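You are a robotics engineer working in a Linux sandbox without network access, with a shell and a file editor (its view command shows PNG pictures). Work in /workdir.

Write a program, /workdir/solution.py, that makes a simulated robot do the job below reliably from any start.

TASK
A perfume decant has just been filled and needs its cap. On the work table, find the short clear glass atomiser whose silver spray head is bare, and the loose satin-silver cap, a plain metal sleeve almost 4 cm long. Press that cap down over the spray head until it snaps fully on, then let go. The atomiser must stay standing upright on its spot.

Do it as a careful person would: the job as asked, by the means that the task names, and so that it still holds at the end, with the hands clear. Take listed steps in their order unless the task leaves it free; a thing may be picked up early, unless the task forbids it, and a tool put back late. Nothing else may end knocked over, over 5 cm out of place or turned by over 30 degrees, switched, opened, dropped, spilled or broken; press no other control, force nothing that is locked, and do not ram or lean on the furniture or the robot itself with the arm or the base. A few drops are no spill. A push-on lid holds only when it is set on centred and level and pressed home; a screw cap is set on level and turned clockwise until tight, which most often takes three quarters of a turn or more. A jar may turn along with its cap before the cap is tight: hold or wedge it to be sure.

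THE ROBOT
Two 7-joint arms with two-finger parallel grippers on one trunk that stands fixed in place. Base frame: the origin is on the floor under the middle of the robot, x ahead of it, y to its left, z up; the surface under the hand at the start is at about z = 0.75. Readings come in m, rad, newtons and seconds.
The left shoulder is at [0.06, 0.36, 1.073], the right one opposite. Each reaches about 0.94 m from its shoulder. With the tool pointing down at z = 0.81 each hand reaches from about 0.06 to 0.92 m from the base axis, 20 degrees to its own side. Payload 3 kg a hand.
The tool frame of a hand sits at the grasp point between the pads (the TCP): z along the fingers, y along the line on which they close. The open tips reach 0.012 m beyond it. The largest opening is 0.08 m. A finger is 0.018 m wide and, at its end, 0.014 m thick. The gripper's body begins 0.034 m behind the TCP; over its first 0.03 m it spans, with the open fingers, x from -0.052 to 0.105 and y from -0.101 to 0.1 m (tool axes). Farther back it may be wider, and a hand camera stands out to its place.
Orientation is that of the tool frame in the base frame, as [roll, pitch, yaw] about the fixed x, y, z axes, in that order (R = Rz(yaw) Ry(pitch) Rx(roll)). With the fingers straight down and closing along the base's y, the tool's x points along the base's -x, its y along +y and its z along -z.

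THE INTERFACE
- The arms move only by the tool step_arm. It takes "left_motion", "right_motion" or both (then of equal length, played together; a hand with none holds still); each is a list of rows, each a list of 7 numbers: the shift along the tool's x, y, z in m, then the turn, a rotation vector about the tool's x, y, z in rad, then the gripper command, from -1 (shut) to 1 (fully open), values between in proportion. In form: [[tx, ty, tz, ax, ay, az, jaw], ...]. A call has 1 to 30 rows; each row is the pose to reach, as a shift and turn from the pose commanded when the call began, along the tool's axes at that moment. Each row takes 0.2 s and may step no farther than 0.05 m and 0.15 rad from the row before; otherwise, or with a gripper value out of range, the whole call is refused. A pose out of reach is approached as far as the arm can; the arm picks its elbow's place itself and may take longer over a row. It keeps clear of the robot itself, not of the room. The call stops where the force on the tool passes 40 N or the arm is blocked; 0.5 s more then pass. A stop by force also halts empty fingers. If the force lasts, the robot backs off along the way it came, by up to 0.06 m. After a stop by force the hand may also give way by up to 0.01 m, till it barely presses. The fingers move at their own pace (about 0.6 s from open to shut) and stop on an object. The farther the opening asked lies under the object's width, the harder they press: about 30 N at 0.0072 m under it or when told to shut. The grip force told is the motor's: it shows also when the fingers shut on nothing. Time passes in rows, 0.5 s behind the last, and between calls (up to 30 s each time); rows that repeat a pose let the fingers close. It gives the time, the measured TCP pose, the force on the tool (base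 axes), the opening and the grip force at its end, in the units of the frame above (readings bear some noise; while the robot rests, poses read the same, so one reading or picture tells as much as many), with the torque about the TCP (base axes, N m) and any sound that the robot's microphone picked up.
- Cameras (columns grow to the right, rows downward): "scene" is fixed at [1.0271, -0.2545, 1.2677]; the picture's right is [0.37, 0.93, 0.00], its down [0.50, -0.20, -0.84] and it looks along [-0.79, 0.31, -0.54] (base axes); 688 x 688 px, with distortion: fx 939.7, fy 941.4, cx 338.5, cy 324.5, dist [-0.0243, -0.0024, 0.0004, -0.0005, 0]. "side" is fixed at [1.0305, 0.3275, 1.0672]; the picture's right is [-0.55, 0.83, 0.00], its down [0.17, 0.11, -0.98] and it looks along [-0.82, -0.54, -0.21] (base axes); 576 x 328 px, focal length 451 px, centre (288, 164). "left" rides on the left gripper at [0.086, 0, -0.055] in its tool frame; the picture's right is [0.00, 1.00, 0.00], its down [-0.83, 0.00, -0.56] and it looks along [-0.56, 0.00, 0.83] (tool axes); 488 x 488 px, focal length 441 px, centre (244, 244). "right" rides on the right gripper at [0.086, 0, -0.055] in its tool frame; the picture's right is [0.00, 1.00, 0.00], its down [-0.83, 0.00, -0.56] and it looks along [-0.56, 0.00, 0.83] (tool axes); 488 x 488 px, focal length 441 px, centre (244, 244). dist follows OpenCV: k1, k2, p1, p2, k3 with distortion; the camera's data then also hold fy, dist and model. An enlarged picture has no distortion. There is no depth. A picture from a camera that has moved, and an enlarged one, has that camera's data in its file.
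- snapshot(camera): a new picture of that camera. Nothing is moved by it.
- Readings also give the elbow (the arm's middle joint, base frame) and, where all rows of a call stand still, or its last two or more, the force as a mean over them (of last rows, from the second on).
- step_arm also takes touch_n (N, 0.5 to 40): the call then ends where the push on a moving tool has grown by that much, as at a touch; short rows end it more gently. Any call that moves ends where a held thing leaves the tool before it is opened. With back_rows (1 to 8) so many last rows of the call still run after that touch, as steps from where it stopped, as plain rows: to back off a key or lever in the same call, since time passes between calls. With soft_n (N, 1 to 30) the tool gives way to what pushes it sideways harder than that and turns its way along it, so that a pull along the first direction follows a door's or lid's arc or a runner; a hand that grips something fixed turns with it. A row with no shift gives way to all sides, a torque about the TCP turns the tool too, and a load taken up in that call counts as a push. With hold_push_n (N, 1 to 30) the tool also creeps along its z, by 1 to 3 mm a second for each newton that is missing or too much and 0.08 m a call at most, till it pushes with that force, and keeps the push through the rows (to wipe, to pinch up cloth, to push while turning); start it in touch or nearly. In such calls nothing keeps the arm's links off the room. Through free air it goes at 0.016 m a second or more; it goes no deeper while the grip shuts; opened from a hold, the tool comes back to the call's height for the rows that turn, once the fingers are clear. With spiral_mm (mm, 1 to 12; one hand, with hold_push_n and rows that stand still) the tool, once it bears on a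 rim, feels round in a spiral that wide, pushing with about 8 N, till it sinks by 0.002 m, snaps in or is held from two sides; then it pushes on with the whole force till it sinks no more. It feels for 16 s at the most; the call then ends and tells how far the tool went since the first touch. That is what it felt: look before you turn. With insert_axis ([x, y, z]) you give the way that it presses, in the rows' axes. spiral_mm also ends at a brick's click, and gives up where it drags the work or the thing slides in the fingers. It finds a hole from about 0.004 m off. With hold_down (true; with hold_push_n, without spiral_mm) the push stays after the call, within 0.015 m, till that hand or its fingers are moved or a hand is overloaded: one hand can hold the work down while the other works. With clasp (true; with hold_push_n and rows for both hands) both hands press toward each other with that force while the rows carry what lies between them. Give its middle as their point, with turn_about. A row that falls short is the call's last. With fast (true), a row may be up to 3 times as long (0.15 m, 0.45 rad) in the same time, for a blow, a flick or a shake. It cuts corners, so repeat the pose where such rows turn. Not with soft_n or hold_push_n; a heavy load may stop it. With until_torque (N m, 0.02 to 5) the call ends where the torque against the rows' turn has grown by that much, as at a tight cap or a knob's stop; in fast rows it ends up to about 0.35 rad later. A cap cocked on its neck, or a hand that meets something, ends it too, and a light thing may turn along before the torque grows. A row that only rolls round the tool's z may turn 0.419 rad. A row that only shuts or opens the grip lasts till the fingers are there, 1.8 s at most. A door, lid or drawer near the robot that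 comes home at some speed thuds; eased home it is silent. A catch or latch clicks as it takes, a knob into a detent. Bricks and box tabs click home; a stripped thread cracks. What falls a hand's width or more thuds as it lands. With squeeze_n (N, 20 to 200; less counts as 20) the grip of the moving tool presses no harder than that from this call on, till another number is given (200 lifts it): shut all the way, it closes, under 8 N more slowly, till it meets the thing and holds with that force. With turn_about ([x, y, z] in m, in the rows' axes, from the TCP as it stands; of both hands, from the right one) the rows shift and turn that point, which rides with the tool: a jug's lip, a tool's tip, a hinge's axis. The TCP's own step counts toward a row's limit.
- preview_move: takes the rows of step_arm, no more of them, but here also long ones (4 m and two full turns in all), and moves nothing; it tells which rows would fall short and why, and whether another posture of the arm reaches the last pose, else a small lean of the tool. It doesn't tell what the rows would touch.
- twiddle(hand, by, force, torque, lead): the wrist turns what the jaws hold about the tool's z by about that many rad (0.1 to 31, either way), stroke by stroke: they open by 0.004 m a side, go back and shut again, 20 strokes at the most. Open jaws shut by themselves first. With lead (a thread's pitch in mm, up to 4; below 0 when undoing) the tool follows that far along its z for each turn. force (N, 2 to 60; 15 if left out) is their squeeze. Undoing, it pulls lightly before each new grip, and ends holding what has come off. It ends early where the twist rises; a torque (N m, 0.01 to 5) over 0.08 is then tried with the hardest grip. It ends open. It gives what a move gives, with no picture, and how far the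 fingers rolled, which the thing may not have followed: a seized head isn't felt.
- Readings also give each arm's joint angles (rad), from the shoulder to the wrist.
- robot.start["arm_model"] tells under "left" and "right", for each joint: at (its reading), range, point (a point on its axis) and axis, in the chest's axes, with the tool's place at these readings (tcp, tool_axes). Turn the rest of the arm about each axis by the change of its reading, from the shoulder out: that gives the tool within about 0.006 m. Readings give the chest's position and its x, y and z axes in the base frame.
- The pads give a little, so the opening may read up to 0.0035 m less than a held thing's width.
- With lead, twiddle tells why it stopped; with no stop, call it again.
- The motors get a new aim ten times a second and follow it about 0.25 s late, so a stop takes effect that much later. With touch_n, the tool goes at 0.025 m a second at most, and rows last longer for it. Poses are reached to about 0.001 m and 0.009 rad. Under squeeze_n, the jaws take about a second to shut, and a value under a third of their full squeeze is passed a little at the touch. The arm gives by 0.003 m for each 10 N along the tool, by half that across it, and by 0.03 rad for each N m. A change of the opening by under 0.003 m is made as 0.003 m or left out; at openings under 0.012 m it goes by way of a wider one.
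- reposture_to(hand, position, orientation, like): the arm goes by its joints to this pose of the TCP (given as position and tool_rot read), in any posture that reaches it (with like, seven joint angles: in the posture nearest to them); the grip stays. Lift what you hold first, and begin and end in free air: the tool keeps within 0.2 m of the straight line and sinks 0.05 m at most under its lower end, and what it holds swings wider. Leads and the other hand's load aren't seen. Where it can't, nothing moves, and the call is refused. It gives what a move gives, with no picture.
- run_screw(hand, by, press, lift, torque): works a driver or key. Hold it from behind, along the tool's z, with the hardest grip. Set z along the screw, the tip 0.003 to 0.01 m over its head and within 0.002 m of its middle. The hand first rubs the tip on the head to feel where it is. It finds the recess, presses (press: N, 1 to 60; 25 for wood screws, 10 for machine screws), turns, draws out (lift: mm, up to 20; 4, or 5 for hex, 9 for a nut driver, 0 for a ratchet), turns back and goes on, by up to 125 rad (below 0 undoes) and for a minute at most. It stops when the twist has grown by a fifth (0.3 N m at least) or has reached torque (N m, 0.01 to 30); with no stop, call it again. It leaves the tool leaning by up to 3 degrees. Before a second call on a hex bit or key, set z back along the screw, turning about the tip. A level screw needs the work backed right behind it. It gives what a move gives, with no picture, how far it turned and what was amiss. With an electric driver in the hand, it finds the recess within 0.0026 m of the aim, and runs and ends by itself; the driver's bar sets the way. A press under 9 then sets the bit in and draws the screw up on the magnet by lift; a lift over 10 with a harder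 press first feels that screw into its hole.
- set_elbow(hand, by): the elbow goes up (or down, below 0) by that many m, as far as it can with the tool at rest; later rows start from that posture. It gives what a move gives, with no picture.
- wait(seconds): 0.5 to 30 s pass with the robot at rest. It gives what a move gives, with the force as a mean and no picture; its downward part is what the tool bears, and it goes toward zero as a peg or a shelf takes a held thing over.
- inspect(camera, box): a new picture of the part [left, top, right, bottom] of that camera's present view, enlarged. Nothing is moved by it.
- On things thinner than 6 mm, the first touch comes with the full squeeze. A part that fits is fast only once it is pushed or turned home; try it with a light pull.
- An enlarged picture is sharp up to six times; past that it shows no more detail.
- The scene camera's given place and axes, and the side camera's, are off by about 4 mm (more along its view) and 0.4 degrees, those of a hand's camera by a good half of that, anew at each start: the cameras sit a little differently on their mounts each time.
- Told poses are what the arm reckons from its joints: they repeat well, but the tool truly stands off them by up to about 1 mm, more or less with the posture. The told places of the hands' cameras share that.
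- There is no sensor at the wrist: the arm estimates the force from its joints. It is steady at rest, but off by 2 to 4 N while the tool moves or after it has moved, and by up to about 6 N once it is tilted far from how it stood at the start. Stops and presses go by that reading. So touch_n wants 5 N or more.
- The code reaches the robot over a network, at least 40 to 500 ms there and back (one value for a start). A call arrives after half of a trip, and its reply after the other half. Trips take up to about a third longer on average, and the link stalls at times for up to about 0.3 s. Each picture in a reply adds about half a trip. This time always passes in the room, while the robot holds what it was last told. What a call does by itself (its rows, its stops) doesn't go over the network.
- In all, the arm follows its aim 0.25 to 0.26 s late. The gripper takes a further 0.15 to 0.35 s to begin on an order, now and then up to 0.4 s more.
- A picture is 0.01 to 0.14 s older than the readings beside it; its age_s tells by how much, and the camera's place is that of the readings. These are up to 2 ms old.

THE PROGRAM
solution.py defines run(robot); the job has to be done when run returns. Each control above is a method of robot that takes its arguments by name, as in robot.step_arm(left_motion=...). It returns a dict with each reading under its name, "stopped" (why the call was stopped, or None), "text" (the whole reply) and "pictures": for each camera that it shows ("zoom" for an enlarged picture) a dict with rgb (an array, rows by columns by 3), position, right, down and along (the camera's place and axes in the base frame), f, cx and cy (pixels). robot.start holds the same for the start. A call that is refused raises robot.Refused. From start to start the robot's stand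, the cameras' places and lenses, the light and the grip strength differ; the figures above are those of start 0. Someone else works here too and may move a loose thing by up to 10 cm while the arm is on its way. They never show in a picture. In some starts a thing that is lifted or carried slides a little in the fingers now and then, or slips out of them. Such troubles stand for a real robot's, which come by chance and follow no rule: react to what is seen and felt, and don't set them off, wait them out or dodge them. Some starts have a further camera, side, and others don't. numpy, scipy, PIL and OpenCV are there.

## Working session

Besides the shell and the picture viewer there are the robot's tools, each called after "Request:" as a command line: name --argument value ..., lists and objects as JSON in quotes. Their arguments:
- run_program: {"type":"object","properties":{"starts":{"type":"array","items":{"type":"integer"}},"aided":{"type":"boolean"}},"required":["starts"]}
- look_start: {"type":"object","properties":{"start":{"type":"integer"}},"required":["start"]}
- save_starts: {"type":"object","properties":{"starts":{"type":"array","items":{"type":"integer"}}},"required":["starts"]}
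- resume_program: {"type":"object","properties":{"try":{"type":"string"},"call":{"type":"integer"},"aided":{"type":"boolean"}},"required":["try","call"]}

Start 0 reads:
time: 0.0
left_position: [0.516, 0.1288, 0.9896]
left_tool_rot: [3.14, 0.0, 3.142]
left_ft_force: [0.0, 0.0, 0.0]
left_wrist_torque: [0.0, 0.0, 0.0]
left_gripper_width: 0.08
left_gripper_force: 0.1
left_joint angles: [0.361, -0.003, 0.108, 2.299, 0.0, 0.848, 0.469]
left_elbow: [0.1319, 0.3229, 1.3891]
right_position: [0.5015, -0.2105, 0.9928]
right_tool_rot: [3.141, -0.002, -3.141]
right_ft_force: [0.0, 0.0, 0.0]
right_wrist_torque: [0.0, 0.0, 0.0]
right_gripper_width: 0.08
right_gripper_force: 0.1
right_joint angles: [0.227, -0.138, 0.099, 2.445, 0.019, 0.834, 0.312]
right_elbow: [0.0951, -0.3429, 1.3968]
chest position: [-0.0002, 0.0001, 1.0732]
chest axes: [[1.0, 0.0004, 0.0], [-0.0004, 1.0, 0.0], [0.0, 0.0, 1.0]]
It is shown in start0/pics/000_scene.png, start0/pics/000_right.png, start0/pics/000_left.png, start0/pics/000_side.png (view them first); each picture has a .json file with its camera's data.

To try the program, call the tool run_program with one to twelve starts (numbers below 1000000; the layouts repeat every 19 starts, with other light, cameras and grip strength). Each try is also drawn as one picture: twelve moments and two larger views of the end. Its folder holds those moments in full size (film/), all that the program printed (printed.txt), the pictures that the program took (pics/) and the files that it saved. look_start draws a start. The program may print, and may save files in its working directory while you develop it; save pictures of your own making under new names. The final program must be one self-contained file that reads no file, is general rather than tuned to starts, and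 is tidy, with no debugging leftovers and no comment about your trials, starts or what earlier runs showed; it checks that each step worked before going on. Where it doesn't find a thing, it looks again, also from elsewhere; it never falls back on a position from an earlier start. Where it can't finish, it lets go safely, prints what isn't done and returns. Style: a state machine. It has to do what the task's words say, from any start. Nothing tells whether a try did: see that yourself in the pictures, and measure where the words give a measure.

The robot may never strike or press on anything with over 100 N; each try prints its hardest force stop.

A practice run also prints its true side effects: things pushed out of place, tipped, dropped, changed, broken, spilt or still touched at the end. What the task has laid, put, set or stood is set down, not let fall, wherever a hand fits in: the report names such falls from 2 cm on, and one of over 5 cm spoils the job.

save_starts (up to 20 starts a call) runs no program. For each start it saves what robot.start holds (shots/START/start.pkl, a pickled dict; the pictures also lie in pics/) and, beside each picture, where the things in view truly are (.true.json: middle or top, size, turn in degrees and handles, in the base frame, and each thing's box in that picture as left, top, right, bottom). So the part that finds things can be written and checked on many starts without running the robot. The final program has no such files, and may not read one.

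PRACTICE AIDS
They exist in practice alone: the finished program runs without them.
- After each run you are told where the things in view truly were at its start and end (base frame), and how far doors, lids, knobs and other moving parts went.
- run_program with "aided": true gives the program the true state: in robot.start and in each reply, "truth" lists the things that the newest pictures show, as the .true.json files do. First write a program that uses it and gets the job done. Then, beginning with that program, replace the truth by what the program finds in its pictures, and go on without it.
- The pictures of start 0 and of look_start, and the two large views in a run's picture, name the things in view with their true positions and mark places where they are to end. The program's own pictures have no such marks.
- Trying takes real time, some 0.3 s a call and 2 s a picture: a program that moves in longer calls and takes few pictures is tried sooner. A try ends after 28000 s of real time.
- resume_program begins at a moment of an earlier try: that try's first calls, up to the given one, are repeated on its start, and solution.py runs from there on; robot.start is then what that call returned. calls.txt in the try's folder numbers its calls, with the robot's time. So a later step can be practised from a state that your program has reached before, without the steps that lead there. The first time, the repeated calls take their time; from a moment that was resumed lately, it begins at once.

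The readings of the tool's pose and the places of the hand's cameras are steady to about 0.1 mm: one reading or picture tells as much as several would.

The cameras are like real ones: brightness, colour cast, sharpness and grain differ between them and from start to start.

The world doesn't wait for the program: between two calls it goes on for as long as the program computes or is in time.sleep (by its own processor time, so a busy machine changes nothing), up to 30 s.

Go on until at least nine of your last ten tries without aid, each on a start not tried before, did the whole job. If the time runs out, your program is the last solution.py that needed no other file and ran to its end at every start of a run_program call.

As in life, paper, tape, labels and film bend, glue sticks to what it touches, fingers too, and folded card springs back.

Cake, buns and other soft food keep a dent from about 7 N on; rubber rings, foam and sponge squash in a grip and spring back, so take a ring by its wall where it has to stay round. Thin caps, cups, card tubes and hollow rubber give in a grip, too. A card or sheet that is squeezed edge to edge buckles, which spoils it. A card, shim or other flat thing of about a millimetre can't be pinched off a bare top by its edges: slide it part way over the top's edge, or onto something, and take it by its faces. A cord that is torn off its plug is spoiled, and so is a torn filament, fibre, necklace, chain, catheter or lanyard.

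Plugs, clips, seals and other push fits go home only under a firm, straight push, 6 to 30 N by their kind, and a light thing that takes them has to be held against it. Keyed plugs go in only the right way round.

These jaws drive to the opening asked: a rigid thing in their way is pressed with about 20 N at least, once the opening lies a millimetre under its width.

```bash
cd /workdir; ls -laR . | head -50; cat start0/pics/*.json; nproc; python3 -c "import cv2, scipy, numpy; print(cv2.__version__, scipy.__version__, numpy.__version__)"
```

```text
.:
total 16
drwxr-xr-x  4 agent agent 4096 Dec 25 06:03 .
drwxr-xr-x 22 root  root  4096 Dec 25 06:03 ..
drwxr-xr-x  2 agent agent 4096 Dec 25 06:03 pics
drwxr-xr-x  3 agent agent 4096 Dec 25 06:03 start0

./pics:
total 8
drwxr-xr-x 2 agent agent 4096 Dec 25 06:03 .
drwxr-xr-x 4 agent agent 4096 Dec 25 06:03 ..

./start0:
total 12
drwxr-xr-x 3 agent agent 4096 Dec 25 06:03 .
drwxr-xr-x 4 agent agent 4096 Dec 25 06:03 ..
drwxr-xr-x 2 agent agent 4096 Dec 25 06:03 pics

./start0/pics:
total 1268
drwxr-xr-x 2 agent agent   4096 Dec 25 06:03 .
drwxr-xr-x 3 agent agent   4096 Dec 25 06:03 ..
-rw-r--r-- 1 agent agent    193 Jan  1  1970 000_left.json
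-rw-r--r-- 1 agent agent 254130 Jan  1  1970 000_left.png
-rw-r--r-- 1 agent agent    194 Jan  1  1970 000_right.json
-rw-r--r-- 1 agent agent 266485 Jan  1  1970 000_right.png
-rw-r--r-- 1 agent agent    278 Jan  1  1970 000_scene.json
-rw-r--r-- 1 agent agent 497314 Jan  1  1970 000_scene.png
-rw-r--r-- 1 agent agent    198 Jan  1  1970 000_side.json
-rw-r--r-- 1 agent agent 242150 Jan  1  1970 000_side.png
{"position": [0.4307, 0.1287, 1.0449], "right": [-0.0, 1.0, 0.0007], "down": [0.8271, -0.0004, 0.5621], "along": [0.5621, 0.0006, -0.8271], "f": 441.2, "cx": 244.0, "cy": 244.0, "age_s": 0.023}{"position": [0.416, -0.2098, 1.0472], "right": [0.0005, 1.0, -0.0007], "down": [0.8276, -0.0, 0.5613], "along": [0.5613, -0.0009, -0.8276], "f": 441.2, "cx": 244.0, "cy": 244.0, "age_s": 0.046}{"position": [1.0271, -0.2545, 1.2677], "right": [0.3655, 0.9308, 0.0], "down": [0.4983, -0.1956, -0.8446], "along": [-0.7862, 0.3087, -0.5353], "f": 939.7, "cx": 338.5, "cy": 324.5, "fy": 941.4, "dist": [-0.0243, -0.0024, 0.0004, -0.0005, 0], "model": "radial", "age_s": 0.035}{"position": [1.0305, 0.3275, 1.0672], "right": [-0.5512, 0.8344, 0.0], "down": [0.1734, 0.1146, -0.9782], "along": [-0.8161, -0.5392, -0.2078], "f": 450.6, "cx": 288.0, "cy": 164.0, "age_s": 0.026}2
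4.12.0 1.16.1 2.3.5
```

View /workdir/start0/pics/000_scene.png

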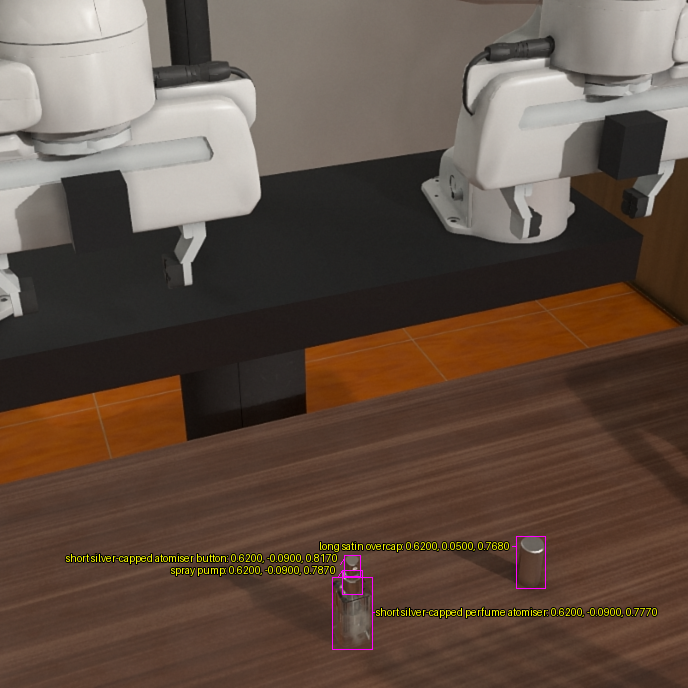

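View /workdir/start0/pics/000_right.png

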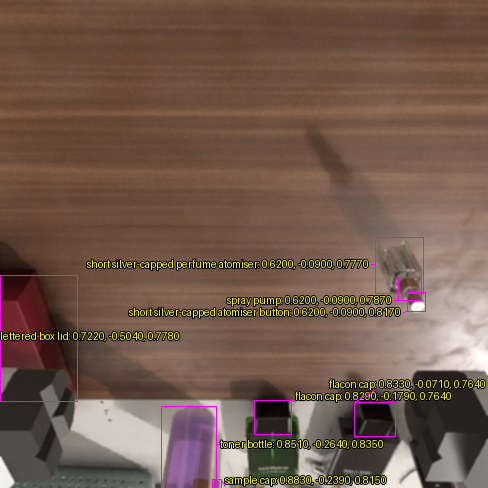

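View /workdir/start0/pics/000_left.png

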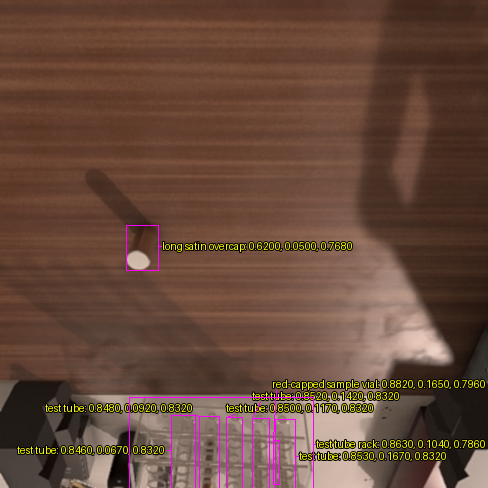

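View /workdir/start0/pics/000_side.png

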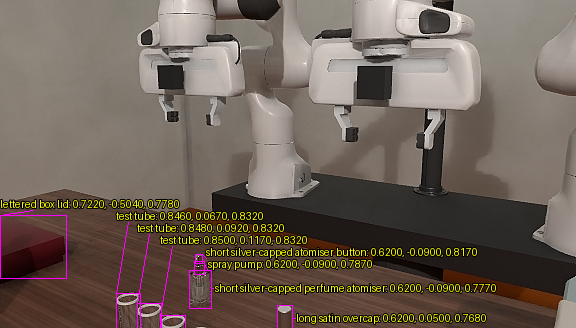

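Request:
save_starts --starts '[0,1,2,3,4,5,6,7,8,9,10,11,12,13,14,15,16,17,18]'

```text
shots/0: start.pkl, pics/000_scene.true.json, pics/000_right.true.json, pics/000_left.true.json, pics/000_side.true.json
shots/1: start.pkl, pics/000_scene.true.json, pics/000_right.true.json, pics/000_left.true.json, pics/000_side.true.json
shots/2: start.pkl, pics/000_scene.true.json, pics/000_right.true.json, pics/000_left.true.json, pics/000_side.true.json
shots/3: start.pkl, pics/000_scene.true.json, pics/000_right.true.json, pics/000_left.true.json, pics/000_side.true.json
shots/4: start.pkl, pics/000_scene.true.json, pics/000_right.true.json, pics/000_left.true.json, pics/000_side.true.json
shots/5: start.pkl, pics/000_scene.true.json, pics/000_right.true.json, pics/000_left.true.json, pics/000_side.true.json
shots/6: start.pkl, pics/000_scene.true.json, pics/000_right.true.json, pics/000_left.true.json, pics/000_side.true.json
shots/7: start.pkl, pics/000_scene.true.json, pics/000_right.true.json, pics/000_left.true.json, pics/000_side.true.json
shots/8: start.pkl, pics/000_scene.true.json, pics/000_right.true.json, pics/000_left.true.json, pics/000_side.true.json
shots/9: start.pkl, pics/000_scene.true.json, pics/000_right.true.json, pics/000_left.true.json, pics/000_side.true.json
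shots/10: start.pkl, pics/000_scene.true.json, pics/000_right.true.json, pics/000_left.true.json, pics/000_side.true.json
shots/11: start.pkl, pics/000_scene.true.json, pics/000_right.true.json, pics/000_left.true.json, pics/000_side.true.json
shots/12: start.pkl, pics/000_scene.true.json, pics/000_right.true.json, pics/000_left.true.json, pics/000_side.true.json
shots/13: start.pkl, pics/000_scene.true.json, pics/000_right.true.json, pics/000_left.true.json, pics/000_side.true.json
shots/14: start.pkl, pics/000_scene.true.json, pics/000_right.true.json, pics/000_left.true.json, pics/000_side.true.json
shots/15: start.pkl, pics/000_scene.true.json, pics/000_right.true.json, pics/000_left.true.json, pics/000_side.true.json
shots/16: start.pkl, pics/000_scene.true.json, pics/000_right.true.json, pics/000_left.true.json, pics/000_side.true.json
shots/17: start.pkl, pics/000_scene.true.json, pics/000_right.true.json, pics/000_left.true.json, pics/000_side.true.json
shots/18: start.pkl, pics/000_scene.true.json, pics/000_right.true.json, pics/000_left.true.json, pics/000_side.true.json
```

```bash
cd /workdir; ls shots/0 shots/0/pics; cat shots/0/pics/000_scene.true.json; echo; cat shots/0/pics/000_right.true.json; echo; python3 -c "
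import pickle
s=pickle.load(open('shots/0/start.pkl','rb'))
for k,v in s.items():
    if k=='pictures':
        for c,p in v.items(): print(c,{a:(b if a!='rgb' else b.shape) for a,b in p.items()})
    else: print(k,repr(v))
"
```

```text
shots/0:
pics
start.pkl

shots/0/pics:
000_left.json
000_left.png
000_left.true.json
000_right.json
000_right.png
000_right.true.json
000_scene.json
000_scene.png
000_scene.true.json
000_side.json
000_side.png
000_side.true.json
{"time_s": 0.0, "things": [{"name": "spray pump", "centre": [0.62, -0.09, 0.787], "size": [0.013, 0.013, 0.043], "yaw": 90.0, "tilt": 0, "foot_top_z": [0.765, 0.809], "box": [342, 570, 362, 594]}, {"name": "short silver-capped atomiser button", "centre": [0.62, -0.09, 0.817], "moves": "slides", "axis": [0.0, 0.0, -1.0], "now": -0.0, "shut_open": [0.0, 0.003], "box": [344, 555, 360, 576]}, {"name": "long satin overcap", "centre": [0.62, 0.05, 0.768], "size": [0.017, 0.017, 0.036], "yaw": 90.0, "tilt": 0, "foot_top_z": [0.75, 0.786], "box": [516, 536, 545, 588]}, {"name": "short silver-capped perfume atomiser", "centre": [0.62, -0.09, 0.777], "size": [0.021, 0.021, 0.055], "yaw": 90.0, "tilt": 0, "foot_top_z": [0.75, 0.805], "box": [332, 577, 372, 649]}, {"name": "test tube", "centre": [0.85, 0.117, 0.832], "size": [0.015, 0.015, 0.15], "yaw": 90.0, "tilt": 0, "foot_top_z": [0.757, 0.907]}, {"name": "test tube", "centre": [0.848, 0.092, 0.832], "size": [0.015, 0.015, 0.15], "yaw": 90.0, "tilt": 0, "foot_top_z": [0.757, 0.907]}, {"name": "test tube", "centre": [0.852, 0.142, 0.832], "size": [0.015, 0.015, 0.15], "yaw": 90.0, "tilt": 0, "foot_top_z": [0.757, 0.907]}, {"name": "test tube", "centre": [0.846, 0.067, 0.832], "size": [0.015, 0.015, 0.15], "yaw": 90.0, "tilt": 0, "foot_top_z": [0.757, 0.907]}, {"name": "test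 tube", "centre": [0.853, 0.167, 0.832], "size": [0.015, 0.015, 0.15], "yaw": 90.0, "tilt": 0, "foot_top_z": [0.757, 0.907]}, {"name": "toner bottle", "centre": [0.851, -0.264, 0.835], "size": [0.049, 0.049, 0.17], "yaw": 178.0, "tilt": 0, "foot_top_z": [0.75, 0.92]}, {"name": "flacon cap", "centre": [0.829, -0.179, 0.764], "size": [0.038, 0.023, 0.029], "yaw": 93.0, "tilt": 90, "foot_top_z": [0.753, 0.776]}, {"name": "test tube rack", "centre": [0.863, 0.104, 0.786], "size": [0.169, 0.07, 0.072], "yaw": 86.0, "tilt": 0, "foot_top_z": [0.75, 0.822]}, {"name": "red-capped sample vial", "centre": [0.882, 0.165, 0.796], "size": [0.013, 0.013, 0.079], "yaw": 98.0, "tilt": 0, "foot_top_z": [0.757, 0.836]}, {"name": "lettered box lid", "centre": [0.722, -0.504, 0.778], "size": [0.246, 0.16, 0.033], "yaw": 91.0, "tilt": 0, "foot_top_z": [0.762, 0.795]}, {"name": "sample cap", "centre": [0.883, -0.239, 0.815], "size": [0.013, 0.013, 0.02], "yaw": 90.0, "tilt": 0, "foot_top_z": [0.805, 0.825]}, {"name": "flacon cap", "centre": [0.833, -0.071, 0.764], "size": [0.033, 0.023, 0.029], "yaw": 84.0, "tilt": 90, "foot_top_z": [0.753, 0.776]}]}
{"time_s": 0.0, "things": [{"name": "spray pump", "centre": [0.62, -0.09, 0.787], "size": [0.013, 0.013, 0.043], "yaw": 90.0, "tilt": 0, "foot_top_z": [0.765, 0.809], "box": [398, 277, 421, 300]}, {"name": "short silver-capped atomiser button", "centre": [0.62, -0.09, 0.817], "moves": "slides", "axis": [0.0, 0.0, -1.0], "now": -0.0, "shut_open": [0.0, 0.003], "box": [407, 292, 425, 311]}, {"name": "long satin overcap", "centre": [0.62, 0.05, 0.768], "size": [0.017, 0.017, 0.036], "yaw": 90.0, "tilt": 0, "foot_top_z": [0.75, 0.786]}, {"name": "short silver-capped perfume atomiser", "centre": [0.62, -0.09, 0.777], "size": [0.021, 0.021, 0.055], "yaw":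 90.0, "tilt": 0, "foot_top_z": [0.75, 0.805], "box": [375, 237, 423, 293]}, {"name": "test tube", "centre": [0.85, 0.117, 0.832], "size": [0.015, 0.015, 0.15], "yaw": 90.0, "tilt": 0, "foot_top_z": [0.757, 0.907]}, {"name": "test tube", "centre": [0.848, 0.092, 0.832], "size": [0.015, 0.015, 0.15], "yaw": 90.0, "tilt": 0, "foot_top_z": [0.757, 0.907]}, {"name": "test tube", "centre": [0.852, 0.142, 0.832], "size": [0.015, 0.015, 0.15], "yaw": 90.0, "tilt": 0, "foot_top_z": [0.757, 0.907]}, {"name": "test tube", "centre": [0.846, 0.067, 0.832], "size": [0.015, 0.015, 0.15], "yaw": 90.0, "tilt": 0, "foot_top_z": [0.757, 0.907]}, {"name": "test tube", "centre": [0.853, 0.167, 0.832], "size": [0.015, 0.015, 0.15], "yaw": 90.0, "tilt": 0, "foot_top_z": [0.757, 0.907]}, {"name": "toner bottle", "centre": [0.851, -0.264, 0.835], "size": [0.049, 0.049, 0.17], "yaw": 178.0, "tilt": 0, "foot_top_z": [0.75, 0.92], "box": [161, 406, 216, 488]}, {"name": "flacon cap", "centre": [0.829, -0.179, 0.764], "size": [0.038, 0.023, 0.029], "yaw": 93.0, "tilt": 90, "foot_top_z": [0.753, 0.776], "box": [254, 400, 291, 434]}, {"name": "test tube rack", "centre": [0.863, 0.104, 0.786], "size": [0.169, 0.07, 0.072], "yaw": 86.0, "tilt": 0, "foot_top_z": [0.75, 0.822]}, {"name": "red-capped sample vial", "centre": [0.882, 0.165, 0.796], "size": [0.013, 0.013, 0.079], "yaw": 98.0, "tilt": 0, "foot_top_z": [0.757, 0.836]}, {"name": "lettered box lid", "centre": [0.722, -0.504, 0.778], "size": [0.246, 0.16, 0.033], "yaw": 91.0, "tilt": 0, "foot_top_z": [0.762, 0.795], "box": [0, 275, 77, 401]}, {"name": "sample cap", "centre": [0.883, -0.239, 0.815], "size": [0.013, 0.013, 0.02], "yaw": 90.0, "tilt": 0, "foot_top_z": [0.805, 0.825], "box": [212, 479, 221, 488]}, {"name": "flacon cap", "centre": [0.833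, -0.071, 0.764], "size": [0.033, 0.023, 0.029], "yaw": 84.0, "tilt": 90, "foot_top_z": [0.753, 0.776], "box": [354, 402, 395, 436]}]}
stopped None
text 'time: 0.0\nleft_position: [0.516, 0.1288, 0.9896]\nleft_tool_rot: [3.14, 0.0, 3.142]\nleft_ft_force: [0.0, 0.0, 0.0]\nleft_wrist_torque: [0.0, 0.0, 0.0]\nleft_gripper_width: 0.08\nleft_gripper_force: 0.1\nleft_joint angles: [0.361, -0.003, 0.108, 2.299, 0.0, 0.848, 0.469]\nleft_elbow: [0.1319, 0.3229, 1.3891]\nright_position: [0.5015, -0.2105, 0.9928]\nright_tool_rot: [3.141, -0.002, -3.141]\nright_ft_force: [0.0, 0.0, 0.0]\nright_wrist_torque: [0.0, 0.0, 0.0]\nright_gripper_width: 0.08\nright_gripper_force: 0.1\nright_joint angles: [0.227, -0.138, 0.099, 2.445, 0.019, 0.834, 0.312]\nright_elbow: [0.0951, -0.3429, 1.3968]\nchest position: [-0.0002, 0.0001, 1.0732]\nchest axes: [[1.0, 0.0004, 0.0], [-0.0004, 1.0, 0.0], [0.0, 0.0, 1.0]]'
time 0.0
left_position [0.516, 0.1288, 0.9896]
left_tool_rot [3.14, 0.0, 3.142]
left_ft_force [0.0, 0.0, 0.0]
left_wrist_torque [0.0, 0.0, 0.0]
left_gripper_width 0.08
left_gripper_force 0.1
left_joint angles [0.361, -0.003, 0.108, 2.299, 0.0, 0.848, 0.469]
left_elbow [0.1319, 0.3229, 1.3891]
right_position [0.5015, -0.2105, 0.9928]
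right_tool_rot [3.141, -0.002, -3.141]
right_ft_force [0.0, 0.0, 0.0]
right_wrist_torque [0.0, 0.0, 0.0]
right_gripper_width 0.08
right_gripper_force 0.1
right_joint angles [0.227, -0.138, 0.099, 2.445, 0.019, 0.834, 0.312]
right_elbow [0.0951, -0.3429, 1.3968]
chest position [-0.0002, 0.0001, 1.0732]
chest axes [[1.0, 0.0004, 0.0], [-0.0004, 1.0, 0.0], [0.0, 0.0, 1.0]]
scene {'position': array([ 1.0271, -0.2545,  1.2677]), 'right': array([0.3655, 0.9308, 0.    ]), 'down': array([ 0.4983, -0.1956, -0.8446]), 'along': array([-0.7862,  0.3087, -0.5353]), 'f': 939.7, 'cx': 338.5, 'cy': 324.5, 'fy': 941.4, 'dist': array([-0.0243, -0.0024,  0.0004, -0.0005,  0.    ]), 'model': 'radial', 'age_s': 0.035, 'rgb': (688, 688, 3)}
right {'position': array([ 0.416 , -0.2098,  1.0472]), 'right': array([ 5.e-04,  1.e+00, -7.e-04]), 'down': array([ 0.8276, -0.    ,  0.5613]), 'along': array([ 0.5613, -0.0009, -0.8276]), 'f': 441.2, 'cx': 244.0, 'cy': 244.0, 'age_s': 0.046, 'rgb': (488, 488, 3)}
left {'position': array([0.4307, 0.1287, 1.0449]), 'right': array([-0.e+00,  1.e+00,  7.e-04]), 'down': array([ 8.271e-01, -4.000e-04,  5.621e-01]), 'along': array([ 5.621e-01,  6.000e-04, -8.271e-01]), 'f': 441.2, 'cx': 244.0, 'cy': 244.0, 'age_s': 0.023, 'rgb': (488, 488, 3)}
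side {'position': array([1.0305, 0.3275, 1.0672]), 'right': array([-0.5512,  0.8344,  0.    ]), 'down': array([ 0.1734,  0.1146, -0.9782]), 'along': array([-0.8161, -0.5392, -0.2078]), 'f': 450.6, 'cx': 288.0, 'cy': 164.0, 'age_s': 0.026, 'rgb': (328, 576, 3)}
arm_model {'left': {'at': [0.36076, -0.00401, 0.10891, 2.29877, -0.00017, 0.84806, 0.46949], 'range': [[-2.86234, 2.86234], [-1.72788, 1.72788], [-2.86234, 2.86234], [0.10472, 3.03687], [-2.86234, 2.86234], [-0.57596, 3.12414], [-3.64774, 2.07694]], 'point': [[0.06, 0.36, 0.0], [0.06, 0.36, 0.0], [0.0588, 0.3605, 0.316], [0.1324, 0.3231, 0.3163], [0.4377, 0.1682, 0.1238], [0.4377, 0.1682, 0.1238], [0.516, 0.1285, 0.0167]], 'axis': [[0.0, 0.0, -1.0], [0.353, 0.9356, 0.0], [0.0038, -0.0014, -1.0], [0.4526, 0.8917, 0.0004], [-0.6682, 0.3388, 0.6623], [0.4527, 0.8917, 0.0006], [0.0008, -0.001, 1.0]], 'slides': [False, False, False, False, False, False, False], 'tcp': [0.516, 0.1286, -0.0833], 'tool_axes': [[-1.0, 0.0003, 0.0008], [0.0003, 1.0, 0.001], [-0.0008, 0.001, -1.0]]}, 'right': {'at': [0.22689, -0.13736, 0.09913, 2.44556, 0.0185, 0.83462, 0.31311], 'range': [[-2.86234, 2.86234], [-1.72788, 1.72788], [-2.86234, 2.86234], [0.10472, 3.03687], [-2.86234, 2.86234], [-0.57596, 3.12414], [-3.64774, 2.07694]], 'point': [[0.06, -0.36, 0.0], [0.06, -0.36, 0.0], [0.0178, -0.3697, 0.313], [0.0952, -0.3435, 0.3243], [0.4179, -0.2376, 0.1269], [0.4179, -0.2376, 0.1269], [0.5015, -0.2105, 0.0198]], 'axis': [[0.0, 0.0, 1.0], [-0.225, 0.9744, 0.0], [-0.1334, -0.0308, 0.9906], [-0.3194, 0.9475, -0.0135], [0.7039, 0.2276, -0.6728], [-0.3076, 0.9515, 0.0001], [-0.0017, -0.0004, -1.0]], 'slides': [False, False, False, False, False, False, False], 'tcp': [0.5013, -0.2106, -0.0802], 'tool_axes': [[-1.0, 0.0004, 0.0017], [0.0004, 1.0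, -0.0004], [-0.0017, -0.0004, -1.0]]}}
```

```bash
cd /workdir; python3 -c "
import pickle,json
for i in range(19):
    s=pickle.load(open(f'shots/{i}/start.pkl','rb'))
    t=json.load(open(f'shots/{i}/pics/000_scene.true.json'))
    print('---',i,s['left_position'],s['right_position'],s['chest position'],s['pictures']['scene']['position'],s['pictures']['scene']['rgb'].shape,s['pictures']['left']['rgb'].shape, s['pictures']['left']['f'])
    for th in t['things']:
        if any(k in th['name'] for k in ['overcap','atomiser','pump']) or th['centre'][0]<0.78:
            print('    ',th['name'],th['centre'],th.get('size'),th.get('yaw'),th.get('tilt'),th.get('foot_top_z'),th.get('box'))
"
python3 -c "
from PIL import Image
for cam in ['scene','left','right']:
    W=Image.new('RGB',(5*400,4*400))
    for i in range(19):
        W.paste(Image.open(f'/workdir/shots/{i}/pics/000_{cam}.png').resize((400,400)),(i%5*400,i//5*400))
    W.save(f'/tmp/m_{cam}.png')
"
```

```text
--- 0 [0.516, 0.1288, 0.9896] [0.5015, -0.2105, 0.9928] [-0.0002, 0.0001, 1.0732] [ 1.0271 -0.2545  1.2677] (688, 688, 3) (488, 488, 3) 441.2
     spray pump [0.62, -0.09, 0.787] [0.013, 0.013, 0.043] 90.0 0 [0.765, 0.809] [342, 570, 362, 594]
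     short silver-capped atomiser button [0.62, -0.09, 0.817] None None None None [344, 555, 360, 576]
     long satin overcap [0.62, 0.05, 0.768] [0.017, 0.017, 0.036] 90.0 0 [0.75, 0.786] [516, 536, 545, 588]
     short silver-capped perfume atomiser [0.62, -0.09, 0.777] [0.021, 0.021, 0.055] 90.0 0 [0.75, 0.805] [332, 577, 372, 649]
     lettered box lid [0.722, -0.504, 0.778] [0.246, 0.16, 0.033] 91.0 0 [0.762, 0.795] None
--- 1 [0.4656, 0.2337, 0.9852] [0.6078, -0.2505, 1.0099] [0.0, -0.0, 1.073] [1.0319 0.1917 1.3829] (688, 688, 3) (488, 488, 3) 441.2
     spray pump [0.62, -0.04, 0.787] [0.013, 0.013, 0.043] 90.0 0 [0.765, 0.809] [269, 465, 283, 479]
     short silver-capped atomiser button [0.62, -0.04, 0.817] None None None None [270, 455, 280, 469]
     long satin overcap [0.62, 0.1, 0.768] [0.017, 0.017, 0.036] 90.0 0 [0.75, 0.786] [396, 516, 415, 551]
     short silver-capped perfume atomiser [0.62, -0.04, 0.777] [0.021, 0.021, 0.055] 90.0 0 [0.75, 0.805] [263, 468, 292, 512]
     lettered box lid [0.722, -0.454, 0.778] [0.246, 0.16, 0.033] 91.0 0 [0.762, 0.795] [-29, 394, 41, 509]
     flat gift box [0.722, -0.454, 0.77] [0.239, 0.153, 0.041] 91.0 0 [0.75, 0.791] [-29, 437, 39, 517]
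     spray pump [0.872, -0.126, 0.765] [0.013, 0.013, 0.079] 93.0 90 [0.758, 0.771] [74, 653, 85, 659]
--- 2 [0.5012, 0.2101, 1.0188] [0.4385, -0.2674, 0.9854] [-0.0, 0.0002, 1.0731] [1.0274 0.0173 1.2877] (688, 688, 3) (488, 488, 3) 441.2
     spray pump [0.52, -0.09, 0.787] [0.013, 0.013, 0.043] 90.0 0 [0.765, 0.809] [240, 475, 255, 492]
     short silver-capped atomiser button [0.52, -0.09, 0.817] None None None None [241, 465, 252, 479]
     short silver-capped perfume atomiser [0.52, -0.09, 0.777] [0.021, 0.021, 0.055] 90.0 0 [0.75, 0.805] [236, 481, 263, 531]
     long satin overcap [0.52, 0.05, 0.768] [0.017, 0.017, 0.036] 90.0 0 [0.75, 0.786] [384, 496, 403, 535]
     test tube [0.753, 0.167, 0.832] [0.015, 0.015, 0.15] 90.0 0 [0.757, 0.907] [580, 631, 622, 691]
     toner cap [0.751, -0.264, 0.918] [0.028, 0.028, 0.022] 178.0 0 [0.907, 0.929] None
     test tube [0.752, 0.142, 0.832] [0.015, 0.015, 0.15] 90.0 0 [0.757, 0.907] [538, 627, 579, 692]
     test tube [0.75, 0.117, 0.832] [0.015, 0.015, 0.15] 90.0 0 [0.757, 0.907] [498, 623, 536, 692]
     test tube [0.748, 0.092, 0.832] [0.015, 0.015, 0.15] 90.0 0 [0.757, 0.907] [458, 619, 494, 692]
     test tube [0.746, 0.067, 0.832] [0.015, 0.015, 0.15] 90.0 0 [0.757, 0.907] [419, 615, 452, 692]
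     toner bottle [0.751, -0.264, 0.835] [0.049, 0.049, 0.17] 178.0 0 [0.75, 0.92] [-27, 659, -13, 690]
     lettered box lid [0.622, -0.504, 0.778] [0.246, 0.16, 0.033] 91.0 0 [0.762, 0.795] None
     large storage basket [0.626, 0.482, 0.83] [0.31, 0.2, 0.16] 89.0 0 [0.75, 0.91] None
     wide sample cap [0.777, 0.09, 0.82] [0.016, 0.016, 0.02] 90.0 0 [0.81, 0.83] None
--- 3 [0.626, 0.1962, 1.0109] [0.4727, -0.2872, 0.9742] [-0.0, 0.0001, 1.0731] [ 0.9773 -0.0666  1.4823] (688, 688, 3) (488, 488, 3) 441.2
     spray pump [0.57, -0.09, 0.787] [0.013, 0.013, 0.043] 90.0 0 [0.765, 0.809] [274, 482, 286, 496]
     short silver-capped atomiser button [0.57, -0.09, 0.817] None None None None [274, 475, 284, 487]
     long satin overcap [0.57, 0.05, 0.768] [0.017, 0.017, 0.036] 90.0 0 [0.75, 0.786] [397, 479, 414, 508]
     short silver-capped perfume atomiser [0.57, -0.09, 0.777] [0.021, 0.021, 0.055] 90.0 0 [0.75, 0.805] [271, 482, 292, 521]
--- 4 [0.5994, 0.1751, 1.0675] [0.5326, -0.2394, 1.0045] [-0.0002, -0.0002, 1.073] [ 0.9196 -0.0115  1.5109] (688, 688, 3) (488, 488, 3) 441.2
     spray pump [0.62, -0.09, 0.787] [0.013, 0.013, 0.043] 90.0 0 [0.765, 0.809] [252, 495, 267, 510]
     short silver-capped atomiser button [0.62, -0.09, 0.817] None None None None [253, 490, 264, 502]
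     short silver-capped perfume atomiser [0.62, -0.09, 0.777] [0.021, 0.021, 0.055] 90.0 0 [0.75, 0.805] [249, 495, 275, 533]
     long satin overcap [0.62, 0.05, 0.768] [0.017, 0.017, 0.036] 90.0 0 [0.75, 0.786] [393, 502, 412, 531]
     lettered box lid [0.722, -0.504, 0.778] [0.246, 0.16, 0.033] 91.0 0 [0.762, 0.795] None
--- 5 [0.4572, 0.2435, 1.0401] [0.5061, -0.1958, 1.0255] [0.0001, 0.0, 1.073] [0.9332 0.2085 1.4455] (688, 688, 3) (488, 488, 3) 441.2
     spray pump [0.62, -0.04, 0.787] [0.013, 0.013, 0.043] 90.0 0 [0.765, 0.809] [192, 466, 207, 484]
     short silver-capped atomiser button [0.62, -0.04, 0.817] None None None None [192, 458, 204, 473]
     short silver-capped perfume atomiser [0.62, -0.04, 0.777] [0.021, 0.021, 0.055] 90.0 0 [0.75, 0.805] [186, 469, 220, 514]
     long satin overcap [0.62, 0.1, 0.768] [0.017, 0.017, 0.036] 90.0 0 [0.75, 0.786] [334, 524, 354, 559]
     lettered box lid [0.722, -0.454, 0.778] [0.246, 0.16, 0.033] 91.0 0 [0.762, 0.795] None
     flat gift box [0.722, -0.454, 0.77] [0.239, 0.153, 0.041] 91.0 0 [0.75, 0.791] None
     spray pump [0.872, -0.127, 0.765] [0.013, 0.013, 0.079] 93.0 90 [0.758, 0.771] [-27, 684, -13, 691]
--- 6 [0.4849, 0.1882, 1.0533] [0.5395, -0.3372, 1.0602] [-0.0001, 0.0001, 1.0729] [ 0.1856 -0.5959  1.4554] (688, 688, 3) (488, 488, 3) 441.2
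     spray pump [0.52, -0.09, 0.787] [0.013, 0.013, 0.043] 90.0 0 [0.765, 0.809] [368, 455, 381, 470]
     toner cap [0.751, -0.264, 0.918] [0.028, 0.028, 0.022] 178.0 0 [0.907, 0.929] None
     long satin overcap [0.52, 0.05, 0.768] [0.017, 0.017, 0.036] 90.0 0 [0.75, 0.786] [306, 390, 321, 420]
     toner bottle [0.751, -0.264, 0.835] [0.049, 0.049, 0.17] 178.0 0 [0.75, 0.92] [618, 443, 685, 540]
     lettered box lid [0.622, -0.504, 0.778] [0.246, 0.16, 0.033] 91.0 0 [0.762, 0.795] [573, 604, 705, 692]
     short silver-capped atomiser button [0.52, -0.09, 0.817] None None None None [370, 446, 380, 459]
     test tube [0.753, 0.167, 0.832] [0.015, 0.015, 0.15] 90.0 0 [0.757, 0.907] [416, 218, 433, 307]
     test tube [0.752, 0.142, 0.832] [0.015, 0.015, 0.15] 90.0 0 [0.757, 0.907] [425, 225, 443, 317]
     test tube [0.75, 0.117, 0.832] [0.015, 0.015, 0.15] 90.0 0 [0.757, 0.907] [433, 233, 453, 327]
     flat gift box [0.622, -0.504, 0.77] [0.239, 0.153, 0.041] 91.0 0 [0.75, 0.791] None
     test tube [0.748, 0.092, 0.832] [0.015, 0.015, 0.15] 90.0 0 [0.757, 0.907] [443, 241, 464, 337]
     test tube [0.746, 0.067, 0.832] [0.015, 0.015, 0.15] 90.0 0 [0.757, 0.907] [453, 249, 475, 348]
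     short silver-capped perfume atomiser [0.52, -0.09, 0.777] [0.021, 0.021, 0.055] 90.0 0 [0.75, 0.805] [360, 461, 388, 503]
     wide sample cap [0.777, 0.09, 0.82] [0.016, 0.016, 0.02] 90.0 0 [0.81, 0.83] [469, 283, 479, 302]
--- 7 [0.6045, 0.2676, 1.037] [0.5272, -0.2503, 0.9843] [-0.0001, -0.0, 1.0729] [1.1033 0.1945 1.3008] (688, 688, 3) (488, 488, 3) 441.2
     spray pump [0.57, -0.09, 0.787] [0.013, 0.013, 0.043] 90.0 0 [0.765, 0.809] [202, 458, 216, 473]
     short silver-capped atomiser button [0.57, -0.09, 0.817] None None None None [203, 449, 213, 461]
     short silver-capped perfume atomiser [0.57, -0.09, 0.777] [0.021, 0.021, 0.055] 90.0 0 [0.75, 0.805] [197, 465, 226, 511]
     large storage basket [0.676, 0.482, 0.83] [0.31, 0.2, 0.16] 89.0 0 [0.75, 0.91] [643, 463, 705, 691]
     white wiping cloth [0.675, 0.42, 0.754] None None None None None
--- 8 [0.5055, 0.2042, 0.9753] [0.4867, -0.2697, 1.0201] [-0.0001, 0.0001, 1.0732] [0.9525 0.0059 1.4681] (688, 688, 3) (488, 488, 3) 441.2
     spray pump [0.62, -0.09, 0.787] [0.013, 0.013, 0.043] 90.0 0 [0.765, 0.809] [262, 487, 276, 502]
     long satin overcap [0.62, 0.05, 0.768] [0.017, 0.017, 0.036] 90.0 0 [0.75, 0.786] [402, 506, 421, 537]
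     short silver-capped atomiser button [0.62, -0.09, 0.817] None None None None [262, 479, 274, 493]
     short silver-capped perfume atomiser [0.62, -0.09, 0.777] [0.021, 0.021, 0.055] 90.0 0 [0.75, 0.805] [257, 486, 284, 527]
     white wiping cloth [0.725, 0.42, 0.754] None None None None None
     large storage basket [0.726, 0.482, 0.83] [0.31, 0.2, 0.16] 89.0 0 [0.75, 0.91] None
     lettered box lid [0.722, -0.504, 0.778] [0.246, 0.16, 0.033] 91.0 0 [0.762, 0.795] [-29, 489, -16, 535]
     flat gift box [0.722, -0.504, 0.77] [0.239, 0.153, 0.041] 91.0 0 [0.75, 0.791] [-29, 510, -17, 542]
--- 9 [0.6414, 0.2273, 1.0329] [0.5748, -0.184, 0.9925] [0.0001, 0.0001, 1.073] [1.0504 0.0997 1.3895] (688, 688, 3) (488, 488, 3) 441.2
     spray pump [0.62, -0.04, 0.787] [0.013, 0.013, 0.043] 90.0 0 [0.765, 0.809] [238, 502, 254, 520]
     short silver-capped atomiser button [0.62, -0.04, 0.817] None None None None [239, 492, 251, 508]
     short silver-capped perfume atomiser [0.62, -0.04, 0.777] [0.021, 0.021, 0.055] 90.0 0 [0.75, 0.805] [233, 504, 263, 555]
     long satin overcap [0.62, 0.1, 0.768] [0.017, 0.017, 0.036] 90.0 0 [0.75, 0.786] [391, 530, 413, 569]
--- 10 [0.5055, 0.1486, 1.0181] [0.563, -0.2272, 1.069] [-0.0, 0.0, 1.073] [ 0.2425 -0.5226  1.4417] (688, 688, 3) (488, 488, 3) 441.2
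     spray pump [0.52, -0.09, 0.787] [0.013, 0.013, 0.043] 90.0 0 [0.765, 0.809] [411, 485, 426, 503]
     toner cap [0.751, -0.264, 0.918] [0.028, 0.028, 0.022] 178.0 0 [0.907, 0.929] None
     long satin overcap [0.52, 0.05, 0.768] [0.017, 0.017, 0.036] 90.0 0 [0.75, 0.786] [345, 401, 362, 435]
     short silver-capped atomiser button [0.52, -0.09, 0.817] None None None None [414, 477, 426, 491]
     test tube [0.752, 0.142, 0.832] [0.015, 0.015, 0.15] 90.0 0 [0.757, 0.907] [492, 206, 512, 292]
     test tube [0.75, 0.117, 0.832] [0.015, 0.015, 0.15] 90.0 0 [0.757, 0.907] [502, 234, 522, 294]
     toner bottle [0.751, -0.264, 0.835] [0.049, 0.049, 0.17] 178.0 0 [0.75, 0.92] None
     test tube [0.753, 0.167, 0.832] [0.015, 0.015, 0.15] 90.0 0 [0.757, 0.907] [479, 195, 505, 290]
     test tube [0.748, 0.092, 0.832] [0.015, 0.015, 0.15] 90.0 0 [0.757, 0.907] [516, 250, 534, 316]
     test tube [0.746, 0.067, 0.832] [0.015, 0.015, 0.15] 90.0 0 [0.757, 0.907] [519, 261, 542, 356]
     short silver-capped perfume atomiser [0.52, -0.09, 0.777] [0.021, 0.021, 0.055] 90.0 0 [0.75, 0.805] [402, 491, 434, 540]
     wide sample cap [0.777, 0.09, 0.82] [0.016, 0.016, 0.02] 90.0 0 [0.81, 0.83] None
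     flacon cap [0.729, -0.179, 0.764] [0.038, 0.023, 0.029] 93.0 90 [0.753, 0.776] [629, 489, 680, 540]
--- 11 [0.6503, 0.1944, 1.0465] [0.4767, -0.294, 1.0015] [-0.0001, -0.0001, 1.073] [0.3588 0.6034 1.3097] (688, 688, 3) (488, 488, 3) 441.2
     spray pump [0.57, -0.09, 0.787] [0.013, 0.013, 0.043] 90.0 0 [0.765, 0.809] [315, 416, 328, 432]
     short silver-capped atomiser button [0.57, -0.09, 0.817] None None None None [316, 406, 327, 419]
     long satin overcap [0.57, 0.05, 0.768] [0.017, 0.017, 0.036] 90.0 0 [0.75, 0.786] [267, 523, 287, 567]
     short silver-capped perfume atomiser [0.57, -0.09, 0.777] [0.021, 0.021, 0.055] 90.0 0 [0.75, 0.805] [309, 423, 335, 473]
--- 12 [0.6263, 0.1939, 0.9962] [0.5303, -0.3252, 1.0651] [-0.0002, 0.0001, 1.073] [ 1.0213 -0.2283  1.4216] (688, 688, 3) (488, 488, 3) 441.2
     spray pump [0.52, -0.09, 0.787] [0.013, 0.013, 0.043] 90.0 0 [0.765, 0.809] [313, 452, 324, 465]
     test tube [0.753, 0.167, 0.832] [0.015, 0.015, 0.15] 90.0 0 [0.757, 0.907] [594, 493, 647, 587]
     test tube [0.752, 0.142, 0.832] [0.015, 0.015, 0.15] 90.0 0 [0.757, 0.907] [574, 498, 625, 592]
     test tube [0.75, 0.117, 0.832] [0.015, 0.015, 0.15] 90.0 0 [0.757, 0.907] [554, 503, 602, 592]
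     test tube [0.748, 0.092, 0.832] [0.015, 0.015, 0.15] 90.0 0 [0.757, 0.907] [533, 509, 578, 603]
     test tube [0.746, 0.067, 0.832] [0.015, 0.015, 0.15] 90.0 0 [0.757, 0.907] [512, 515, 555, 609]
     wide sample cap [0.777, 0.09, 0.82] [0.016, 0.016, 0.02] 90.0 0 [0.81, 0.83] [555, 580, 575, 605]
     test tube rack [0.763, 0.104, 0.786] [0.169, 0.07, 0.072] 86.0 0 [0.75, 0.822] [469, 539, 663, 653]
     toner cap [0.751, -0.264, 0.918] [0.028, 0.028, 0.022] 178.0 0 [0.907, 0.929] [168, 605, 208, 653]
     gold-capped sample vial [0.777, 0.09, 0.787] [0.015, 0.015, 0.061] 90.0 0 [0.757, 0.818] [544, 596, 569, 630]
     long satin overcap [0.52, 0.05, 0.768] [0.017, 0.017, 0.036] 90.0 0 [0.75, 0.786] [413, 436, 427, 463]
--- 13 [0.4961, 0.21, 0.9708] [0.4811, -0.2178, 1.0517] [-0.0001, -0.0001, 1.073] [1.2417 0.2777 1.5535] (688, 688, 3) (488, 488, 3) 441.2
     spray pump [0.57, -0.09, 0.787] [0.013, 0.013, 0.043] 90.0 0 [0.765, 0.809] [225, 441, 237, 456]
     long satin overcap [0.57, 0.05, 0.768] [0.017, 0.017, 0.036] 90.0 0 [0.75, 0.786] [340, 485, 356, 519]
     short silver-capped atomiser button [0.57, -0.09, 0.817] None None None None [226, 433, 234, 445]
     short silver-capped perfume atomiser [0.57, -0.09, 0.777] [0.021, 0.021, 0.055] 90.0 0 [0.75, 0.805] [219, 446, 245, 489]
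     white wiping cloth [0.675, 0.42, 0.754] None None None None [618, 633, 705, 684]
     large storage basket [0.676, 0.482, 0.83] [0.31, 0.2, 0.16] 89.0 0 [0.75, 0.91] [600, 486, 706, 693]
--- 14 [0.5917, 0.2395, 1.01] [0.4978, -0.2004, 1.0711] [-0.0001, 0.0, 1.0731] [0.8636 0.1077 1.5192] (688, 688, 3) (488, 488, 3) 441.2
     spray pump [0.57, -0.09, 0.787] [0.013, 0.013, 0.043] 90.0 0 [0.765, 0.809] [247, 487, 264, 505]
     short silver-capped atomiser button [0.57, -0.09, 0.817] None None None None [249, 480, 261, 496]
     long satin overcap [0.57, 0.05, 0.768] [0.017, 0.017, 0.036] 90.0 0 [0.75, 0.786] [402, 553, 425, 588]
     large storage basket [0.676, 0.482, 0.83] [0.31, 0.2, 0.16] 89.0 0 [0.75, 0.91] None
     white wiping cloth [0.675, 0.42, 0.754] None None None None None
     short silver-capped perfume atomiser [0.57, -0.09, 0.777] [0.021, 0.021, 0.055] 90.0 0 [0.75, 0.805] [240, 488, 275, 535]
--- 15 [0.5692, 0.1434, 0.994] [0.5158, -0.2068, 1.0632] [0.0001, 0.0, 1.0731] [1.007  0.0384 1.3094] (688, 688, 3) (488, 488, 3) 441.2
     spray pump [0.57, -0.09, 0.787] [0.013, 0.013, 0.043] 90.0 0 [0.765, 0.809] [233, 520, 251, 542]
     long satin overcap [0.57, 0.05, 0.768] [0.017, 0.017, 0.036] 90.0 0 [0.75, 0.786] [412, 558, 437, 606]
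     short silver-capped atomiser button [0.57, -0.09, 0.817] None None None None [233, 508, 247, 526]
     short silver-capped perfume atomiser [0.57, -0.09, 0.777] [0.021, 0.021, 0.055] 90.0 0 [0.75, 0.805] [226, 526, 261, 587]
--- 16 [0.5296, 0.2313, 1.0642] [0.575, -0.2498, 0.9935] [0.0, -0.0001, 1.073] [ 0.876  -0.1976  1.5008] (688, 688, 3) (488, 488, 3) 441.2
     spray pump [0.57, -0.09, 0.787] [0.013, 0.013, 0.043] 90.0 0 [0.765, 0.809] [226, 552, 244, 572]
     short silver-capped atomiser button [0.57, -0.09, 0.817] None None None None [227, 545, 240, 561]
     short silver-capped perfume atomiser [0.57, -0.09, 0.777] [0.021, 0.021, 0.055] 90.0 0 [0.75, 0.805] [219, 549, 257, 603]
     flacon cap [0.779, -0.179, 0.764] [0.038, 0.023, 0.029] 93.0 90 [0.753, 0.776] None
     lettered box lid [0.672, -0.504, 0.778] [0.246, 0.16, 0.033] 91.0 0 [0.762, 0.795] None
     long satin overcap [0.57, 0.05, 0.768] [0.017, 0.017, 0.036] 90.0 0 [0.75, 0.786] [369, 477, 390, 514]
     flat gift box [0.672, -0.504, 0.77] [0.239, 0.153, 0.041] 91.0 0 [0.75, 0.791] None
     large storage basket [0.676, 0.482, 0.83] [0.31, 0.2, 0.16] 89.0 0 [0.75, 0.91] [648, 233, 706, 437]
--- 17 [0.6198, 0.2385, 1.0249] [0.5263, -0.2392, 1.0265] [-0.0, 0.0, 1.073] [ 0.9971 -0.2493  1.3982] (688, 688, 3) (488, 488, 3) 441.2
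     spray pump [0.57, -0.09, 0.787] [0.013, 0.013, 0.043] 90.0 0 [0.765, 0.809] [268, 485, 281, 501]
     short silver-capped atomiser button [0.57, -0.09, 0.817] None None None None [268, 477, 279, 490]
     short silver-capped perfume atomiser [0.57, -0.09, 0.777] [0.021, 0.021, 0.055] 90.0 0 [0.75, 0.805] [262, 487, 291, 534]
     long satin overcap [0.57, 0.05, 0.768] [0.017, 0.017, 0.036] 90.0 0 [0.75, 0.786] [384, 448, 400, 480]
     large storage basket [0.676, 0.482, 0.83] [0.31, 0.2, 0.16] 89.0 0 [0.75, 0.91] [608, 259, 705, 486]
--- 18 [0.5151, 0.184, 0.9964] [0.4996, -0.2736, 1.0182] [0.0, -0.0002, 1.073] [ 0.9771 -0.2296  1.351 ] (688, 688, 3) (488, 488, 3) 441.2
     spray pump [0.57, -0.09, 0.787] [0.013, 0.013, 0.043] 90.0 0 [0.765, 0.809] [321, 508, 337, 525]
     long satin overcap [0.57, 0.05, 0.768] [0.017, 0.017, 0.036] 90.0 0 [0.75, 0.786] [456, 481, 478, 518]
     short silver-capped atomiser button [0.57, -0.09, 0.817] None None None None [324, 497, 335, 513]
     short silver-capped perfume atomiser [0.57, -0.09, 0.777] [0.021, 0.021, 0.055] 90.0 0 [0.75, 0.805] [315, 508, 344, 562]
     lettered box lid [0.672, -0.504, 0.778] [0.246, 0.16, 0.033] 91.0 0 [0.762, 0.795] [-28, 639, -4, 691]
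     large storage basket [0.676, 0.482, 0.83] [0.31, 0.2, 0.16] 89.0 0 [0.75, 0.91] None
     flat gift box [0.672, -0.504, 0.77] [0.239, 0.153, 0.041] 91.0 0 [0.75, 0.791] None
```

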